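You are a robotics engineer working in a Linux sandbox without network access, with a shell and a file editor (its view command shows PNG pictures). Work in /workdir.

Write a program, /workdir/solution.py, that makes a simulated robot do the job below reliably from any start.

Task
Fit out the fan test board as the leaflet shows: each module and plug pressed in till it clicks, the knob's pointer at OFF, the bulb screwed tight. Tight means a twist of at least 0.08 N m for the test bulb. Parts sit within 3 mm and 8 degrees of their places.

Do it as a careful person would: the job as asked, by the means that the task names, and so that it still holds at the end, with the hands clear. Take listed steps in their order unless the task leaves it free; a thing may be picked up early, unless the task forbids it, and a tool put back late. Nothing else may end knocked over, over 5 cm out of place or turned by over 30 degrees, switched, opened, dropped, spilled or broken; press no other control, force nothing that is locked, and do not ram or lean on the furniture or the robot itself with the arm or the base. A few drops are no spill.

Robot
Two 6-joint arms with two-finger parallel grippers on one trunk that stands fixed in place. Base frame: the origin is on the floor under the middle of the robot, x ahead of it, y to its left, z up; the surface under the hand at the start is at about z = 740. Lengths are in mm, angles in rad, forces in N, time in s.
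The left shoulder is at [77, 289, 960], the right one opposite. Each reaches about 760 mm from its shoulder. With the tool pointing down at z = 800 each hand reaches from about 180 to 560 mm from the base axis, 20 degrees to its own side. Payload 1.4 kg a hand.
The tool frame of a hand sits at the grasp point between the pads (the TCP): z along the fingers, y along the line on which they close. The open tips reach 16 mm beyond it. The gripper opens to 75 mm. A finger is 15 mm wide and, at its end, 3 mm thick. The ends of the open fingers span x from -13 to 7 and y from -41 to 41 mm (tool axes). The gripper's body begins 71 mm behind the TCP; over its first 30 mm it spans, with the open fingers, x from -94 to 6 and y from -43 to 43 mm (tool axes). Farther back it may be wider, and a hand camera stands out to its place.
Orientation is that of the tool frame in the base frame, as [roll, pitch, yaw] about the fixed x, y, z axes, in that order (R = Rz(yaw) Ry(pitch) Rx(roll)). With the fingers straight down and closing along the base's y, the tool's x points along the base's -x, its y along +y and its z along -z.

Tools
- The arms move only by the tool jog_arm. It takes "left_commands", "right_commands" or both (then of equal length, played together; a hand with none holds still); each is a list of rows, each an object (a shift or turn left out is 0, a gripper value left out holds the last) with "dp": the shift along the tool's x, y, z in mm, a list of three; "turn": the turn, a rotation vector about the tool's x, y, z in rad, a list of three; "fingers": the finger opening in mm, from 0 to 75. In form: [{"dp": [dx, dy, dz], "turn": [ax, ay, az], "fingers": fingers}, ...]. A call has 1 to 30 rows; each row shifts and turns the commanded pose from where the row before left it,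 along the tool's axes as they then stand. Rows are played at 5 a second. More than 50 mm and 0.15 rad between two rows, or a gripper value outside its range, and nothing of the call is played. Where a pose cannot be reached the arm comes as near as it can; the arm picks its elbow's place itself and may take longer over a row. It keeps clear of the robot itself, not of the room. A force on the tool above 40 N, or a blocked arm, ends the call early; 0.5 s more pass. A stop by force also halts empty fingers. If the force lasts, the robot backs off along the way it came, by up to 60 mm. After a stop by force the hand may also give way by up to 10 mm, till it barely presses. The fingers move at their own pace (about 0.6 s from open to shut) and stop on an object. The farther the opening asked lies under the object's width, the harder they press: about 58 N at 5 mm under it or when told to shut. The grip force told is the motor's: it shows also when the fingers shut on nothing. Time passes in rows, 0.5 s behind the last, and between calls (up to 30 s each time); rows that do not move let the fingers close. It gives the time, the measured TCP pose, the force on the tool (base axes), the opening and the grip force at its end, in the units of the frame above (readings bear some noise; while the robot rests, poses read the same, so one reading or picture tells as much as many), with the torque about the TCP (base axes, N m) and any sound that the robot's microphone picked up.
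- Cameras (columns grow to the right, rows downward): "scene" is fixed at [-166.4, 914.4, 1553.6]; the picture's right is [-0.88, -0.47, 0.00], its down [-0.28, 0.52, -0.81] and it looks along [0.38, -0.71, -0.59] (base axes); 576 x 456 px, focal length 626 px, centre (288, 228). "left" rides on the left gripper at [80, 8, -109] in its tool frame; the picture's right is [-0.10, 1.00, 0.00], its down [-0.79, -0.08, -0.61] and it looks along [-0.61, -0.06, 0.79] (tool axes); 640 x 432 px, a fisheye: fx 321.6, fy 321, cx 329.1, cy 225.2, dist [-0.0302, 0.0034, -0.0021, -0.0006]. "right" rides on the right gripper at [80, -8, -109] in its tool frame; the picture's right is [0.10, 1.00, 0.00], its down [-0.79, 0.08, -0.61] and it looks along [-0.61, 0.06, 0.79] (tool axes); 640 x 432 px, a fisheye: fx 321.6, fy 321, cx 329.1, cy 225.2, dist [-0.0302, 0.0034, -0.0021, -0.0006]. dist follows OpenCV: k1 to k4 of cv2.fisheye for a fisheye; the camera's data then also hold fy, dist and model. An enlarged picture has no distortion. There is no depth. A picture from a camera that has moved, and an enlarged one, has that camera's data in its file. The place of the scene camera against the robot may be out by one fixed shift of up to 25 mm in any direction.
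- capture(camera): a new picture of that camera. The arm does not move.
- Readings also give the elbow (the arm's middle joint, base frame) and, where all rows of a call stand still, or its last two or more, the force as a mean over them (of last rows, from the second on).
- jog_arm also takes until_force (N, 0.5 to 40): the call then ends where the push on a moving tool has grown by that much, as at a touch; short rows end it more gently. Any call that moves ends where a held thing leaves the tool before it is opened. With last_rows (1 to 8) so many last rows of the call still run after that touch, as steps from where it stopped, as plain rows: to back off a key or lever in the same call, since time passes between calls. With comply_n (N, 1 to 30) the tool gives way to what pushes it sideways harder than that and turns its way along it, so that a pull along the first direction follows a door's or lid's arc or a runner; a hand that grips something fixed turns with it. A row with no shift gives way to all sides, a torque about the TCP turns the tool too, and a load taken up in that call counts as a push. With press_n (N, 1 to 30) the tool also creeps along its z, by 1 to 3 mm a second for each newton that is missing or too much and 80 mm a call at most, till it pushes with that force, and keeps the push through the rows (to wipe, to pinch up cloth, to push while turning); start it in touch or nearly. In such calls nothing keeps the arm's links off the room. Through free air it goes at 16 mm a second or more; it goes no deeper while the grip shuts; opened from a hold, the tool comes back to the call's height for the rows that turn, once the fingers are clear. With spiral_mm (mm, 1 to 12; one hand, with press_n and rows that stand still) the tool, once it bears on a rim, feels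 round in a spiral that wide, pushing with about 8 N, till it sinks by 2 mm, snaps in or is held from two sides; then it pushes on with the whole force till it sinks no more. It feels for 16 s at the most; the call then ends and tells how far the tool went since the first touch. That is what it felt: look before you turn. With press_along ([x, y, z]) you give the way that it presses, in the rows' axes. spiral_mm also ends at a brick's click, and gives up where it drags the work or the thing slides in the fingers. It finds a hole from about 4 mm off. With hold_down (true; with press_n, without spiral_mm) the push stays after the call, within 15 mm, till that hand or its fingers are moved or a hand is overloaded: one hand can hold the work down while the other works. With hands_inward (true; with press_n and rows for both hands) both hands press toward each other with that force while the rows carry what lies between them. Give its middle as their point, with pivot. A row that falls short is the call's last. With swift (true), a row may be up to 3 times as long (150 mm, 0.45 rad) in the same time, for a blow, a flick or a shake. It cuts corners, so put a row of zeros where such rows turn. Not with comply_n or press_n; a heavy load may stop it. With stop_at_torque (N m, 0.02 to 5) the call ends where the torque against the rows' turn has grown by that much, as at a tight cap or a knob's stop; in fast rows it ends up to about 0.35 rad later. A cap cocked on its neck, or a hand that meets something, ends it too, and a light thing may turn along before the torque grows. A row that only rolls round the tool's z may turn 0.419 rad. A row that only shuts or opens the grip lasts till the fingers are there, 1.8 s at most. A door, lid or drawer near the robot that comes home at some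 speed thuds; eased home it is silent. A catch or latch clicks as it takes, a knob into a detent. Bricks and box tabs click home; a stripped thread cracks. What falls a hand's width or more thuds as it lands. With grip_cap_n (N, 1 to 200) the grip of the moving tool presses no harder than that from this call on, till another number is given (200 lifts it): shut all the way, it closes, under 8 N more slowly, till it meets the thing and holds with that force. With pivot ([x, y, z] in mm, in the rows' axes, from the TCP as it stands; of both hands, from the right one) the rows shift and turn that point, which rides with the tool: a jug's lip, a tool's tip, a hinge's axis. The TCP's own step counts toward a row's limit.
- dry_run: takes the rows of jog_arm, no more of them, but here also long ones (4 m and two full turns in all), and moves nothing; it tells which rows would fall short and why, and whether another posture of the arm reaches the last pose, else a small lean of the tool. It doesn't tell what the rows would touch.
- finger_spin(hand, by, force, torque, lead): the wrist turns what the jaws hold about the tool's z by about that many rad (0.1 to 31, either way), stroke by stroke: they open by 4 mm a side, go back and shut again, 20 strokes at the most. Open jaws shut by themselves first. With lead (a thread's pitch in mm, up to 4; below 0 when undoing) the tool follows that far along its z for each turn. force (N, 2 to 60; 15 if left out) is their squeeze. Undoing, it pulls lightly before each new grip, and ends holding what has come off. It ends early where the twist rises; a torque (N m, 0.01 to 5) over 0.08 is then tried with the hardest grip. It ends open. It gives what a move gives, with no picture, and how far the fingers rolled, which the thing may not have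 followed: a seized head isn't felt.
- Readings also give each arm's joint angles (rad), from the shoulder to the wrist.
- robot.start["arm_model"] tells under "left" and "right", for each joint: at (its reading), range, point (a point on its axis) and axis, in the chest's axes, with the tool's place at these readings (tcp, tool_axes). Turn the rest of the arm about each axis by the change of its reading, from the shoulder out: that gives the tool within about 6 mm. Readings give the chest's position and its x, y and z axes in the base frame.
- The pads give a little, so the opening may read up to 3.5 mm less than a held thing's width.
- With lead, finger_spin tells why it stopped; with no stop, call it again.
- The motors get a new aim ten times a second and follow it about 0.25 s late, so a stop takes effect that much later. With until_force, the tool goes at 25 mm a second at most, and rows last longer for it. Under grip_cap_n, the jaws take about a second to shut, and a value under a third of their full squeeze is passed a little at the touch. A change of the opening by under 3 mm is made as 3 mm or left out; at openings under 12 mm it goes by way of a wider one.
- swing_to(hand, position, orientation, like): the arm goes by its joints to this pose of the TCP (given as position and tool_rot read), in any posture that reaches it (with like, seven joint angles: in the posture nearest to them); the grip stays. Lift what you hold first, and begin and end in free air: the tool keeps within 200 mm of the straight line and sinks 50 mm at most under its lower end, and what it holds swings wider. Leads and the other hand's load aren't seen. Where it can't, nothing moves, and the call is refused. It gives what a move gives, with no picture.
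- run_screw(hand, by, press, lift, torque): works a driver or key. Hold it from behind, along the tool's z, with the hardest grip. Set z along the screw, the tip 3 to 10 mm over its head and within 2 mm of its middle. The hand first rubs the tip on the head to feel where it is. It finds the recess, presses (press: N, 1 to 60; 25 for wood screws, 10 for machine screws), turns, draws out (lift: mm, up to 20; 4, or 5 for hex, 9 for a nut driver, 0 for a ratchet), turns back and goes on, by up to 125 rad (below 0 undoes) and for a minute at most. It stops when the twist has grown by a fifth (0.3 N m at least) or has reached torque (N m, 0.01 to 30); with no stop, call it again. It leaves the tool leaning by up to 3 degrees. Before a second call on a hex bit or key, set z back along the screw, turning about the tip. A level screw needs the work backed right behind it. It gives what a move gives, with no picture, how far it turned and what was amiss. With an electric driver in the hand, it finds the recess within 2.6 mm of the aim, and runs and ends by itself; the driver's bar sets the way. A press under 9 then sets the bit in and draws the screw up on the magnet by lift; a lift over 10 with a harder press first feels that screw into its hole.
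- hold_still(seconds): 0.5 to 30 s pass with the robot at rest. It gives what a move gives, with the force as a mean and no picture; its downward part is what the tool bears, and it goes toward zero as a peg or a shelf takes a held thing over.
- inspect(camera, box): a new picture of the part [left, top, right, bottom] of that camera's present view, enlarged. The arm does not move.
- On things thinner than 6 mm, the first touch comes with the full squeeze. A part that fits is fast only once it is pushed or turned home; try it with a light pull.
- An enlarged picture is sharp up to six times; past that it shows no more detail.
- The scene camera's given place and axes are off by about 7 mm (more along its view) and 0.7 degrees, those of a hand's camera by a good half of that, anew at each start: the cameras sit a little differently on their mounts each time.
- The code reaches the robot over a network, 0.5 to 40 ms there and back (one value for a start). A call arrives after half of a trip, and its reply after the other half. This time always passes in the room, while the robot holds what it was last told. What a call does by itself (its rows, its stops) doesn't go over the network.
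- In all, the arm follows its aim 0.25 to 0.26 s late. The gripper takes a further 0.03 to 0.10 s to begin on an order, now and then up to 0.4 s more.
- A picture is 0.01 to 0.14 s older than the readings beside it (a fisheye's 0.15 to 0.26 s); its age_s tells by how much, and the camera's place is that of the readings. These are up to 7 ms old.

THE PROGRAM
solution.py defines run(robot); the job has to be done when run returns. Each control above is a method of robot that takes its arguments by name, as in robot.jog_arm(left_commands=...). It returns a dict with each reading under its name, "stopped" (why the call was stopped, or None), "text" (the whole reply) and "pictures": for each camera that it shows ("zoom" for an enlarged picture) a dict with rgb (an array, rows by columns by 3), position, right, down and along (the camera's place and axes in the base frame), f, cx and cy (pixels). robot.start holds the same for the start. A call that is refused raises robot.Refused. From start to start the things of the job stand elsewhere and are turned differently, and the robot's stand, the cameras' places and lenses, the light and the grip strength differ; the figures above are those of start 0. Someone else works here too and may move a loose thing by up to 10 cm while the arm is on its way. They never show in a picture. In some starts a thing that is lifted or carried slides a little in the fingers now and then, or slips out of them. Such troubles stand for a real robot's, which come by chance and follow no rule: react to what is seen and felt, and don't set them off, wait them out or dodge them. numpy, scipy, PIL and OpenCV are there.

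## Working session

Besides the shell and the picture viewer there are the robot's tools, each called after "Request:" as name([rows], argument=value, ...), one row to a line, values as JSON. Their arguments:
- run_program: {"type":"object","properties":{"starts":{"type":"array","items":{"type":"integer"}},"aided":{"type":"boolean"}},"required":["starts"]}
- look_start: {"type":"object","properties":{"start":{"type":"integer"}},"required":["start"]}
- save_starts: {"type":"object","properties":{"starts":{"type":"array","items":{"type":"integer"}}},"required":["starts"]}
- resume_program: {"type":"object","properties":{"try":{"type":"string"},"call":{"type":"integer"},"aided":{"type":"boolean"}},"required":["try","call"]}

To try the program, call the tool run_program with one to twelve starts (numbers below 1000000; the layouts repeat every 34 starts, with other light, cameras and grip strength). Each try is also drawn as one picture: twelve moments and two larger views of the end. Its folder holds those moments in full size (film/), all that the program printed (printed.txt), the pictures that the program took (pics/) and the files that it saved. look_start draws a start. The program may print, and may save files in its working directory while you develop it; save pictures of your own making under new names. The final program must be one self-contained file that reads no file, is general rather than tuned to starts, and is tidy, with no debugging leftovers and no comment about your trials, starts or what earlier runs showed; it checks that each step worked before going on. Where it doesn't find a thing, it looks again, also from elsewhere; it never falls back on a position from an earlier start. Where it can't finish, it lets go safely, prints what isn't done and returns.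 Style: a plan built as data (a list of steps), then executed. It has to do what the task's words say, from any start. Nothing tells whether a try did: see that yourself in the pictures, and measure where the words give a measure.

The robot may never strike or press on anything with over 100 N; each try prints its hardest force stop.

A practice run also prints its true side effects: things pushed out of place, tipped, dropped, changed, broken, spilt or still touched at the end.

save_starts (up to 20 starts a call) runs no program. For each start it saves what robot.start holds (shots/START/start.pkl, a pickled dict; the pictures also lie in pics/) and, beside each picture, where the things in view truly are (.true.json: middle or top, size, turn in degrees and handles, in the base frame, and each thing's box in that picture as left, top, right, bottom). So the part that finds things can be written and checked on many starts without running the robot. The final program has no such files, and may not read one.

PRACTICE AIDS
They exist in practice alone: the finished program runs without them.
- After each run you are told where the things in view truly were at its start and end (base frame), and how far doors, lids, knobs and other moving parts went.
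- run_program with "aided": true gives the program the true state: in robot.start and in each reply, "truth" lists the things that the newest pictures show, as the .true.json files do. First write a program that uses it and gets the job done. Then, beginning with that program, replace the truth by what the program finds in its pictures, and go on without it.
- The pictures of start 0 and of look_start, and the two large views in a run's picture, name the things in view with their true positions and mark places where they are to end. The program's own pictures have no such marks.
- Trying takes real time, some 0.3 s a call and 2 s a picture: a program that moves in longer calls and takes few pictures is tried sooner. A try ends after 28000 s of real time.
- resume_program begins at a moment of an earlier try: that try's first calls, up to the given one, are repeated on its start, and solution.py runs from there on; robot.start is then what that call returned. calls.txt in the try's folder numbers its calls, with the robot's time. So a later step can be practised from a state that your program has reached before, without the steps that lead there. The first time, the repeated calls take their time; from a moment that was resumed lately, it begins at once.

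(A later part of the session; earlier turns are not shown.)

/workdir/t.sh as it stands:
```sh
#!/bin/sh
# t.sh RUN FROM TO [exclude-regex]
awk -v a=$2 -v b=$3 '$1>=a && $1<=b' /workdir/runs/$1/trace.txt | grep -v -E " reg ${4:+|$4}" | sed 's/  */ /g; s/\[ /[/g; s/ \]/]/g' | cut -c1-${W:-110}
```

```bash
cd /workdir; for a in "21 735 790" "24 895 935" "25 1040 1085" "26 1470 1545"; do set -- $a; echo "== $1"; W=130 ./t.sh 035_start$1 $2 $3 "seen [a-z]"; done
```

```text
== 21
 735 at grip [0.5 0.1 -0.1 0. -0.1 0.] 59.8 44.0
 738 held 0.67 shown 0.86 [-0.3 0. -0.5 0.1 -0.4 0.1] 
 738 carry ['enter 0.4']
 746 held 0.68 shown 0.86 [-0. 0.1 0. -0. 0. 0.] 
 746 seen [-1.3 2.5 17.3 0.3 -0.2 0.]
 750 settled 0.5 [0.4 0.3 1. 0.1 -0.2 -0.]
 750 held 0.72 shown 0.86 [0. -0. -0.1 0. 0. -0.] 
 750 seen [-0.9 1.7 1.3 0.1 -0.2 0.]
 753 settled 0.4 [0.3 0.2 0.8 0.6 0.4 -0.1]
 753 held 0.73 shown 0.86 [0. -0. -0. -0. 0. 0.] 
 753 seen [-0.2 0.9 0.8 0.6 0.4 -0.]
 754 settled 0.6 [0.3 0.4 0.9 0.5 0.3 -0.1]
 757 HEARD pop
 757 leaned [-2.2 0.7 -5.4 -0.1 1.3 0.]
 762 stroke 15 [0.2 0. -0.4 -0. 0.1 -0.1] -1
 777 in seat 0.72 shown 0.82 [0.1 -0. 6.6 -0.3 -0.3 -0.]
 781 at grip [0.1 -0.3 0.5 -0.2 0. 0.] 59.8 44.0
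== 24
 896 stroke 60 [0.2 0.6 -0.3 0. 0. -0.2] 0
 899 stroke 80 [0.4 0.4 -1. 0.5 0.3 0.2] 0
 905 in seat 0.79 shown 0.81 [-0. 0. 0.2 -0.1 -0. 0.]
 908 at grip [1.1 -0.6 0.5 -0.1 -0.2 -0.1] 58.2 44.0
 913 HEARD pop
 913 stroke 20 [2.1 -0.2 -0.5 -0.4 -0. 1.8] -1
 917 in seat 0.78 shown 0.81 [-0.1 0. -0.1 -0. 0.3 0.]
 924 at grip [-0.5 0.3 0.8 0.1 0.2 0.] 58.2 44.0
 929 stroke 20 [1. -0.8 -0.3 -0.5 -0.1 0.9] 0
 932 in seat 0.79 shown 0.81 [-0.1 0.1 -0.2 0. 0.5 0.]
== 25
1044 at grip [-0. 0.7 -0.8 0. 0.1 -0.] 66.4 44.0
1050 stroke 20 [2.7 1.3 -0.1 -0.3 -0.5 0.9] 0
1053 in seat 0.82 shown 0.74 [-0.3 -0.2 -0.6 -0.6 1.5 0.]
1056 at grip [-0.1 0.6 0.3 -0. -0. 0.2] 58.2 44.0
1065 HEARD pop
1065 stroke 20 [3.5 0.9 -0.9 -0.4 -0.5 1.5] -1
1069 in seat 0.82 shown 0.74 [-0.3 -0.1 -0.7 -0.6 1.5 0.]
1076 at grip [1. -0.2 0.8 -0.4 -0.2 -0.1] 58.1 44.0
== 26
1474 in seat 0.76 shown 0.69 [-0.1 0. 0.4 0.1 0.6 -0.1]
1480 at grip [-0.1 -0.7 0.4 1.5 -0.9 0.6] 58.3 44.0
1484 stroke 20 [0.1 1. 0. -0. 0.1 0.] 0
1487 stroke 40 [-0.2 0.2 -0.4 0. 0.3 0.3] 0
1490 stroke 60 [0.1 1. -0.2 0. 0.2 0.3] 0
1493 HEARD pop
1493 stroke 80 [-0.2 2.1 -0.5 0.2 1. 1.4] -1
1499 in seat 0.78 shown 0.69 [-0.1 0. -0.3 0. 0.6 0.]
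1502 at grip [1.1 0.6 0.2 -0.1 -0.1 0.2] 58.3 44.0
1507 stroke 20 [2.2 -0.4 -0.3 -0.6 -0.4 0.7] 0
1510 in seat 0.79 shown 0.69 [-0.1 -0. -0.4 0. 0.6 0.]
1515 at grip [0.5 1. -0.4 -0. 0.1 0.2] 58.3 44.0
1519 HEARD pop
1519 stroke 20 [2.6 0.1 -0.5 -0.8 -0.4 1.7] -1
1523 in seat 0.80 shown 0.69 [-0.1 -0. -0.4 -0. 0.6 0.]
1526 at grip [0.4 -0.7 0.3 -0.2 0.1 -0.] 58.3 44.0
1531 ===== fuse carrier
1531 fuse carrier left cost 0.4 22@-119 w18 
1539 again 0.37: 0.78 0.86
1539 locate 0.88 shown 1.00 [-15.6 17.3 9. 108.9 -64.7 127.5]
1539 fuse carrier right cost 0.5 0@149 w38 
```

```bash
cd /workdir; for k in 26 22 25 28; do echo "== $k"; awk '/===== knob/{p=1} /===== capacitor$/{p=0} p' runs/035_start$k/trace.txt | grep -v "reg \|vantage" | cut -c1-120 | tr -s ' '; done; sed -n 1,114p src/25_catalogue.py | grep -n -i -B1 -A3 "knob"
```

```text
== 26
1620 ===== knob
1620 knob right cost 1.4 45@-5 w24 
1629 locate 0.68 shown 1.00 [ 0.7 0.8 0.2 0.2 0.2 -4.9]
1634 at grip [ 1.3 -0.5 0. -0. -0.2 -0. ] 38.1 24.0
1637 held 0.87 shown 0.69 [ 0. 0.3 -0. 1.1 -0.1 1.2] 
1637 carry ['enter 0.9']
1644 held 0.86 shown 0.69 [-0.1 0. 0.1 0.1 -0. 0.2] 
1644 seen [-3.3 -1.1 15.5 -0.1 0.4 -0.1]
1648 settled 0.4 [-0.1 0. -0.7 -0.5 -0. 0.1]
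1648 held 0.83 shown 0.69 [ 0. -0. 0. 0. -0. -0.] 
1648 seen [ 0.2 -1. -0.7 -0.5 -0.1 -0. ]
1649 settled 0.7 [-0.1 -0.4 -1.1 -0.4 0. -0. ]
1652 leaned [-0.1 -0.7 -5.5 0.2 0.9 -0.4]
1655 F 13 [-0.2 0.7 1.7 0.1 -0.5 -0. ] -1 
1657 F 20 [ 0. 0.2 0.8 0. -0.4 -0.1] 0 
== 22
1252 ===== knob
1252 knob right cost 0.7 37@-88 w24 
1265 locate 0.62 shown 1.00 [ 6. -4.7 2. 0.2 -0.4 -0.4]
1271 at grip [-1. 0.8 -0.3 -1.7 0.2 0.2] 39.8 24.0
1274 held 0.78 shown 0.67 [ 0.6 1.6 -0.3 -2.1 -0. -1.5] 
1274 carry ['enter inf', 'hand_over inf', 'put_down 4.4']
1285 held 0.80 shown 0.67 [-0. 0. 0.1 0.1 -0.2 0.1] 
1290 put [ 1.7 1.4 -0.5 0.4 -0.5 0.1]
1293 knob right cost 0.4 29@-15 w24 
1300 locate 0.64 shown 1.00 [ 3.2 -0.3 -1.1 -0.1 0.3 -0.5]
1304 at grip [-0.3 0.6 -0.1 0.2 0. 0.1] 36.8 24.0
1308 held 0.73 shown 0.66 [ 0.3 1.6 -1. -1.4 0.3 -0.8] 
1308 carry ['enter 0.4']
1313 held 0.73 shown 0.66 [-0.2 0. 0.2 -0. -0.4 -0. ] 
1313 seen [-2.6 -0.4 14.7 0.5 -0.1 0. ]
1317 settled 0.7 [ 0.6 0. 1.4 0. -0.2 -0.2]
1317 held 0.70 shown 0.66 [ 0. -0. -0. -0. -0. -0.] 
1317 seen [ 0.4 -0.2 1.9 0.1 -0.2 -0.2]
1323 settled 1.2 [-0.1 0.1 1.3 0.2 -0.1 0. ]
1326 leaned [-1.6 1.9 0.1 -0.2 0.3 0.2]
1328 leaned [-1. -0.5 -9.9 -0.5 0.5 0.2]
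== 25
1216 ===== knob
1216 knob right cost 0.2 14@72 w24 
1225 again 0.59: 0.52 0.59
1225 again 0.59: 0.52 0.59
1225 locate 0.59 shown 1.00 [ 0.9 0.2 0.6 0.2 -0.1 2.5]
1229 at grip [-1. 0.5 -0.6 0. 0.2 0.1] 36.0 24.0
1232 held 0.69 shown 0.61 [ 0.1 -0.3 0.5 -0.3 1.2 -0.2] 
1232 carry ['enter 0.2']
1238 held 0.70 shown 0.61 [-0.1 0. 0.1 -0.1 -0.3 -0.2] 
1238 seen [-4.3 -1.4 14.3 0. 0.2 0.3]
1243 settled 0.5 [ 0.1 -0. 1.2 -0. -0. 0.3]
1243 held 0.73 shown 0.61 [ 0. -0. 0. -0. 0. -0.1] 
1243 seen [-0. 0.5 1.5 -0. -0.1 0.4]
1244 settled 0.7 [ 0.2 0.2 1.5 -0.1 -0.1 0.4]
1247 leaned [ 0. -0.7 -3.5 -0.4 0.5 0.3]
1251 F 13 [-0.3 0.8 1.3 0. -0.2 0.2] -1 
1252 F 20 [-0.8 1. 0. -0.1 -0.1 0.3] 0 
== 28
1181 ===== knob
1181 knob right cost 0.3 14@88 w24 
1192 again 0.58: 0.42 0.57
1192 again 0.58: 0.48 0.64
1192 locate 0.58 shown 1.00 [-0.7 0.7 -0.1 0.5 0.3 2. ]
1197 at grip [-1. 0.2 -0.3 -0.2 -0. 0.1] 36.0 24.0
1200 held 0.68 shown 0.62 [ 0.7 0. 0.4 -0.1 1.4 0.4] 
1200 carry ['enter 0.2']
1205 held 0.72 shown 0.62 [-0.1 0. 0. -0.1 -0. -0.3] 
1205 seen [-1.7 -0.4 16.1 0.2 0.1 0.3]
1208 settled 0.8 [ 0.1 -0.2 -0.8 -0.1 0.1 0.2]
1208 held 0.69 shown 0.62 [-0. 0. 0. 0. -0.3 0.1] 
1208 seen [ 0.1 -0.5 -0.4 0. -0.2 0.1]
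1210 settled 0.3 [-0.2 -0. -0.4 0.2 -0.1 0.2]
1214 leaned [-1.1 1.7 -1. -0. 0.3 0.4]
1215 leaned [ -0.4 0.9 -10.7 -0. 0.5 0.3]
62-    "fuse carrier": Shape([pillow(rect(18, 38), 3.05, 13, 33, 3), blade(-11), blade(11)], spacing=1.2),
63:    "knob": Shape([lathe([(12, 0), (12.35, 19.2)])], [drawn(rect(2.2, 9.8, 0, 6.8), 19.2)], 1.2),
64-    "capacitor": Shape([lathe([(12, 12), (12, 52.2), (11.2, 53)], n=32), pin(1.5, 12, 0, -5), pin(1.5, 12, 0, 5)],
65-                       [(at(circle(12.05, n=32), z), at(circle(1, n=32), 0)) for z in (41.4, 46.5)], 1.2),
66-    "neon tester": Shape([pillow(rect(22, 34), 4.05, 16.2, 38.2, 4), pin(2, 16.2, 0, -8), pin(2, 16.2, 0, 8),
--
83-         "pilot lamp": ((0.65, 1.46, 0.89, 0.72), 2), "rocker switch": (WHITE, 2), "fan regulator": (WHITE, 1),
84:         "bulb": (WHITE, 0), "fuse carrier": (CREAM, 2), "knob": (BLACK, 1), "capacitor": (WHITE, 2),
85-         "neon tester": ((1.55, 0.9, 0.55, 0.8), 2), "three-pin plug": ((1.36, 1.13, 0.51, 0.9), 1)}
86-TABLE_HUE = np.array([1.115, 1.02, 0.865])
87:ROUND = ("bulb", "knob", "capacitor")
88-LOOSE = (*ROUND, "fuse carrier", "neon tester", "three-pin plug")
89-
90-
```

```bash
cd /workdir; cat dev/v9.py; python3 -m dev.v9 035_start26 1620 1660 knob; cp tmp/m.png tmp/a.png; python3 -m dev.v9 035_start22 1293 1335 knob; python3 -c "
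import cv2,numpy as np
a,b=cv2.imread('/workdir/tmp/a.png'),cv2.imread('/workdir/tmp/m.png');w=max(a.shape[1],b.shape[1]);cv2.imwrite('/workdir/tmp/m.png',np.vstack([np.pad(x,((0,0),(0,w-x.shape[1]),(0,0))) for x in (a,b)]))"
```

```text
"""RUN t0 t1 [kind]: crops round the held (or named) part, with the pose believed before the shot and the one after"""
from dev.rv import *
L,V=views(sys.argv[1],float(sys.argv[2]),float(sys.argv[3]));ims=[];S=L['shots']
for v in V:
    m=v.shot;n=next(i for i,s in enumerate(S) if s is m);k=m['part']
    if k is None:
        if len(sys.argv)<5: continue
        ks=[i for i,(kd,p) in enumerate(m['parts']) if kd.startswith(sys.argv[4])]
        if not ks: continue
        k=min(ks,key=lambda i:norm(v.pixels(m['parts'][i][1][:3,3])-v.size/2))
    kind,pose=m['parts'][k];sh=SHAPES[kind];c=v.pixels(apply(pose,sh.centre));r=1.25*sh.radius*v.f/norm(apply(pose,sh.centre)-v.eye)
    M=np.array([[150/r,0,150-c[0]*150/r],[0,150/r,150-c[1]*150/r]]);im=cv2.warpAffine((255*(v.rgb[...,::-1]/255.)**.7).astype(np.uint8),M,(300,300),flags=cv2.INTER_CUBIC)
    cv2.putText(im,'%d %s'%(m['time'],m['hand'][0]),(3,14),0,.5,(0,0,255),1);ims.append(im)
ims+=[ims[0]*0]*(-len(ims)%5);cv2.imwrite('tmp/m.png',np.vstack([np.hstack(ims[i:i+5]) for i in range(0,len(ims),5)]))
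```

View /workdir/tmp/m.png

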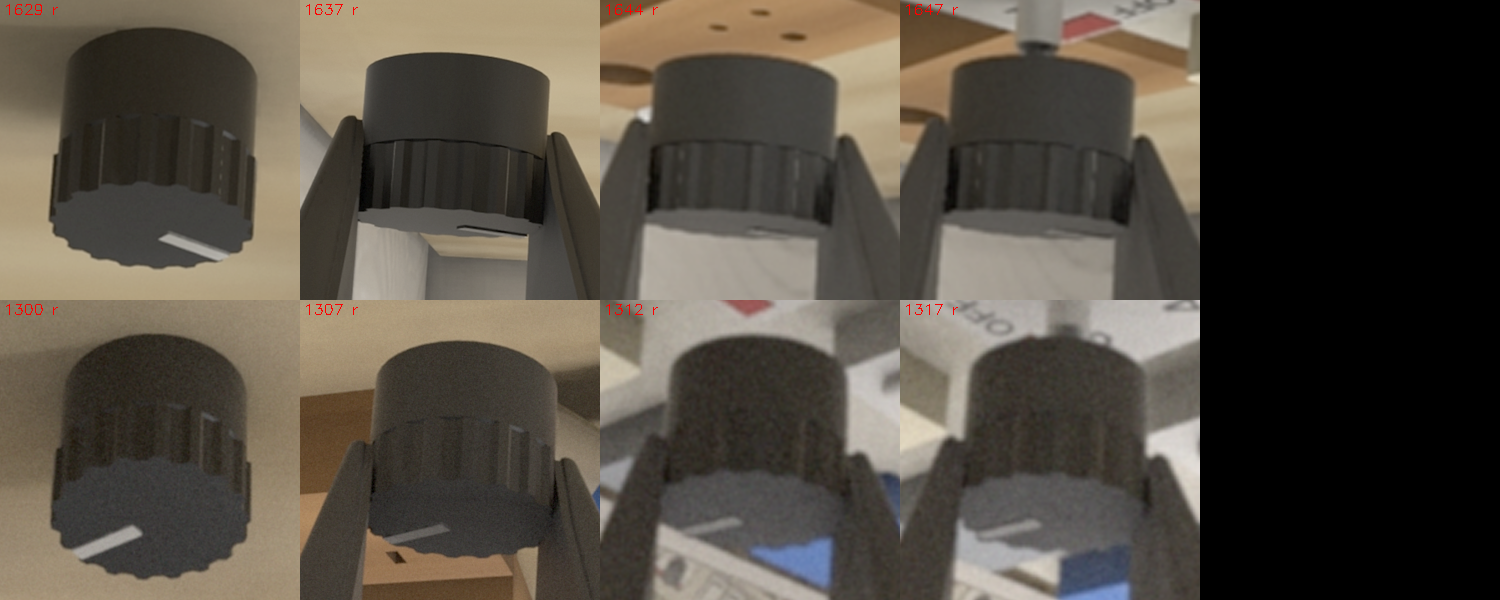

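```bash
cd /workdir && ls && wc -l src/*.py && cat build.sh
```

```text
__pycache__
build.sh
dev
kin0.py
mont.py
pics
runs
shots
snap
snap.sh
solution.py
src
start0
t.sh
tab.py
tmp
    15 src/00_head.py
    13 src/05_plan.py
    94 src/10_geom.py
   130 src/20_shapes.py
   114 src/25_catalogue.py
   125 src/30_vision.py
   121 src/35_kinematics.py
    64 src/40_hand.py
    54 src/45_room.py
   246 src/47_find.py
   231 src/50_arm.py
    43 src/55_grasp.py
    87 src/60_cell.py
   163 src/62_fetch.py
   183 src/65_plan.py
   153 src/70_sight.py
   184 src/75_hands.py
   172 src/77_fit.py
   117 src/80_start.py
   150 src/90_main.py
  2459 total
#!/bin/sh
cd /workdir; cat src/[0-9]*.py "$@" > solution.py; python3 -m py_compile solution.py
```

```bash
cd /workdir && cat src/77_fit.py
```

```text
# ---------------------------------------------------------------- pressing in and screwing

def press(arm, pose, aim, force):
    """Leans on the held part, which is at pose, straight down with force N; then eases off, or the robot would take the arm for blocked."""
    q = arm.reach(pose @ inv(aim))
    rest, full = arm.holding(q), arm.pushing(q, force, aim[:3, 3])
    arm.send([(arm.command + full) / 2, full, full, full, rest + (full - rest) * 0.1 / max(abs(full - rest).max(), 0.1)])


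def land(arm, rim, aim):
    """Lets the held part down by the shoulder alone, which keeps it on its line, and tells whether it went in."""
    arm.nudge(np.eye(6)[1] * ((arm.tool @ aim - rim)[2, 3] + 2.5) / -arm.slopes(aim[:3, 3])[2, 1])
    for force in (7, 13):
        press(arm, shift(z=-1) @ arm.tool @ aim, aim, force)
        trace("leaned", deg6(offset(rim, arm.tool @ aim)))  #dev
        if (rim - arm.tool @ aim)[2, 3] > 2.5:
            return True
    return False


def enter(cell, arm, seat):
    """Lines the held part up over its seat and starts it in."""
    part, watching, misses = arm.part, False, 0
    loose = np.array([1, 1, 1, 1, 1, 1 if LOOKS[part.kind][1] else 0.15])
    for _ in range(20):
        goals, costs = seatings(cell, arm, seat)
        if np.isinf(costs).all():
            return
        rim = shift(z=seat.depth) @ goals[np.argmin(costs + 0.4 * norm(turn_of(goals[:, :3, :3] @ part.pose[:3, :3].T)))]
        off = offset(part.pose, rim) * loose
        if norm(off[:2]) > 15 or norm(off[3:]) > 0.2:
            cell.park(cell.other(arm))
            cell.travel(arm, arm.reach(shift(z=20) @ rim @ inv(arm.held)))
            watching = False
        if not watching and (part.kind == "capacitor" or misses > 1):
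            watching = watch(cell, arm)
        aim = sight(cell, arm, watching)
        if in_seat(part, seat):
            arm.held = aim
            return
        sweep = arm.slopes(aim[:3, 3])[:3, 1]
        low = shift(*(4 * sweep / sweep[2])) @ rim
        off = offset(part.pose, low) * loose
        trace("seen", deg6(-off))  #dev
        if norm(off[:2]) > 15 or norm(off[3:]) > 0.2:
            continue
        if norm(off[:2]) > 5 or norm(off[3:]) > 0.08:
            arm.glide(shift(z=max(-off[2], 3)) @ low @ inv(aim), 40)
        far = norm(off[:3]) > 4 or norm(off[3:]) > 0.05
        if far:
            arm.glide(low @ inv(aim), 40)
        before = arm.tool @ aim
        worst = arm.settle(low, aim, (0.35, 0.35, 2.2), (1.5, 1.5, 0.7 / loose[5]), 4, sweep[:2] / sweep[2])
        trace("settled %.1f" % worst, deg6(offset(low, arm.tool @ aim)))  #dev
        if far or norm(offset(before, arm.tool @ aim)[:2]) > 1.5 or worst > 1.7:
            continue
        if land(arm, rim, aim):
            arm.held = aim
            part.pose = arm.tool @ aim
            return
        misses += 1
        arm.send([arm.holding(arm.q)])
        sight(cell, arm, watching)  #dev
        trace("missed", deg6(offset(rim, part.pose)))  #dev
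        arm.glide(shift(z=6) @ arm.tool, 35)
        if misses == 6:
            break
    raise Trouble(f"the {part.kind} won't enter")


def grip_seated(cell, part, seat, grip, force):
    """Grips a part that stands in its seat; gives how high that is, and the seat's pose as the arm reads it."""
    arm = grip.arm
    if np.isinf(grip.cost):
        raise Trouble(f"no grip on the {part.kind} in its seat")
    if norm(offset(arm.tool, seat.pose @ grip.tool) * [1, 1, 0.5, 100, 100, 100]) > 20:
        cell.park(cell.other(arm))
        hover(cell, Thing(part.kind, shift(z=(part.pose - seat.pose)[2, 3]) @ seat.pose), grip)
    height, reading = measure_seated(cell, arm, part, seat)
    heart = apply(grip.tool, [0, 0, 10])[2] * UP
    part.pose = reading @ frame(p=apply(part.pose, heart) - apply(seat.pose, heart)) @ seat.pose
    close_on(part, grip, force)
    return height, reading @ seat.pose


def press_home(cell, part, seat):
    """Presses a part that is in its seat till it clicks, and lets go. Where the click or the depth is amiss, the camera has to decide."""
    for attempt in range(3):
        arm = cell.holder(part)
        if not arm:
            prospects = Prospects(cell, part, seat)
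            grip = prospects.grip(prospects.seated + prospects.costs + np.where(prospects.widths < WIDE, 0, 5))
            arm = grip.arm
            grip_seated(cell, part, seat, grip, 200)
        goal, aim = nearest_twin(part, seat), arm.held
        arm.glide(goal @ inv(aim), 35)
        for force in (13, 20, 25, 29, 33):
            if cell.clicks < cell.due:
                with suppress(Trouble):
                    press(arm, goal, aim, force)
                trace("F", force, deg6(offset(goal, arm.tool @ aim)), cell.clicks - cell.due, arm.reply["stopped"] or "")  #dev
                if force == 20 and cell.clicks < cell.due and (part.pose - goal)[2, 3] > seat.depth - 4.5:
                    arm.send([arm.holding(arm.q)])
                    arm.glide(shift(z=12) @ arm.tool, 35)
                    raise Trouble(f"the {part.kind} is caught on the rim")
        height = (part.pose - goal)[2, 3]
        arm.send([arm.holding(arm.reach(shift(z=height * (height > 3.2)) @ goal @ inv(aim)))] * 2)
        clicked, height = cell.clicks >= cell.due, (part.pose - goal)[2, 3]
        home = clicked and height < 3.2
        if not home:
            with suppress(Trouble):
                height = measure_seated(cell, arm, part, seat)[0]
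            home = height < (2 if clicked else 0.8 * attempt if attempt else -np.inf)
        release(cell, arm)
        cell.park(cell.other(arm))
        withdraw(arm)
        if home:
            cell.due = cell.clicks
            return
        trace("!!! not home", clicked, height)  #dev
        cell.due = max(cell.due, cell.clicks + 1)
    raise Trouble(f"the {part.kind} hasn't clicked home, and stands {height:.1f} mm high")


def stroke(cell, arm, part, axis, force, bite=80):
    """Turns the gripped bulb clockwise about the upright line through axis, so many degrees at a go, till the room ends or the bulb holds back.

    Lets go; gives the way back, and whether the bulb held back.
    """
    path = frame(p=axis) @ frame(rz(np.radians(np.arange(0, -81, -5)))) @ frame(p=-axis) @ arm.tool
    free = np.isfinite(grip_costs(cell.around(part), arm, path, arm.gap + 8, 1, 2))
    path, done, held_back = (shift(z=-0.04 * np.arange(len(path))) @ path)[:np.r_[free, False].argmin()], 0, False
    arm.part = None
    while done < len(path) - 1 and not held_back:
        arm.follow(arm.reach(path[done:done + bite // 5 + 1]), 75, force=force)
        done = min(done + bite // 5, len(path) - 1)
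        off = offset(path[done], arm.tool)
        held_back = off[5] > math.radians(0.6) or norm(off[:2]) > 3.5
        trace("stroke", 5 * done, deg6(off), cell.clicks - cell.due)  #dev
    arm.grip(arm.gap + 15)
    return path[done::-1], held_back


def screw_tight(cell, part, seat):
    """Turns the bulb that is in its holder till it goes no deeper and the lightly gripping fingers slip round it."""
    arm, heights, turned, slips = cell.holder(part), [], [0], 0
    if arm:
        cell.park(cell.other(arm))
        press(arm, shift(z=-4) @ part.pose, arm.held, 7)
        arm.send([arm.holding(arm.q)] * 2)
        stroke(cell, arm, part, seat.pose[:3, 3], 5)
        withdraw(arm)
    grip = Prospects(cell, part, seat).screwing_grip()
    arm, grip = grip.arm, grip._replace(tool=grip.tool @ shift(x=3.5))
    for _ in range(40):
        height, place = grip_seated(cell, part, seat, grip, 8)
        heights.append(height)
        stalled = [turned[-1] - angle for before, angle in zip(heights, turned) if before - height < 0.15 + 0.002 * (turned[-1] - angle)]
        if height < 2 and max(stalled) > (130 if slips < 3 else 35):
            release(cell, arm)
            return withdraw(arm)
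        lean = (place - part.pose)[:3, 3] * [1, 1, 0]
        if norm(lean) > 0.8:
            arm.settle(frame(p=lean) @ arm.tool, mm=(0.5, 0.5, 3), degrees=(2.5, 2.5, 4), tries=4)
        back, held_back = stroke(cell, arm, part, place[:3, 3], 5 if height > 5 else 1, 80 if height > 2.4 else 20)
        slips = (slips + 1) * held_back
        turned.append(turned[-1] + 5 * len(back) - 5)
        if len(back) > 1:
            arm.follow(arm.reach(back), 140)
    raise Trouble("the bulb doesn't come tight")
```

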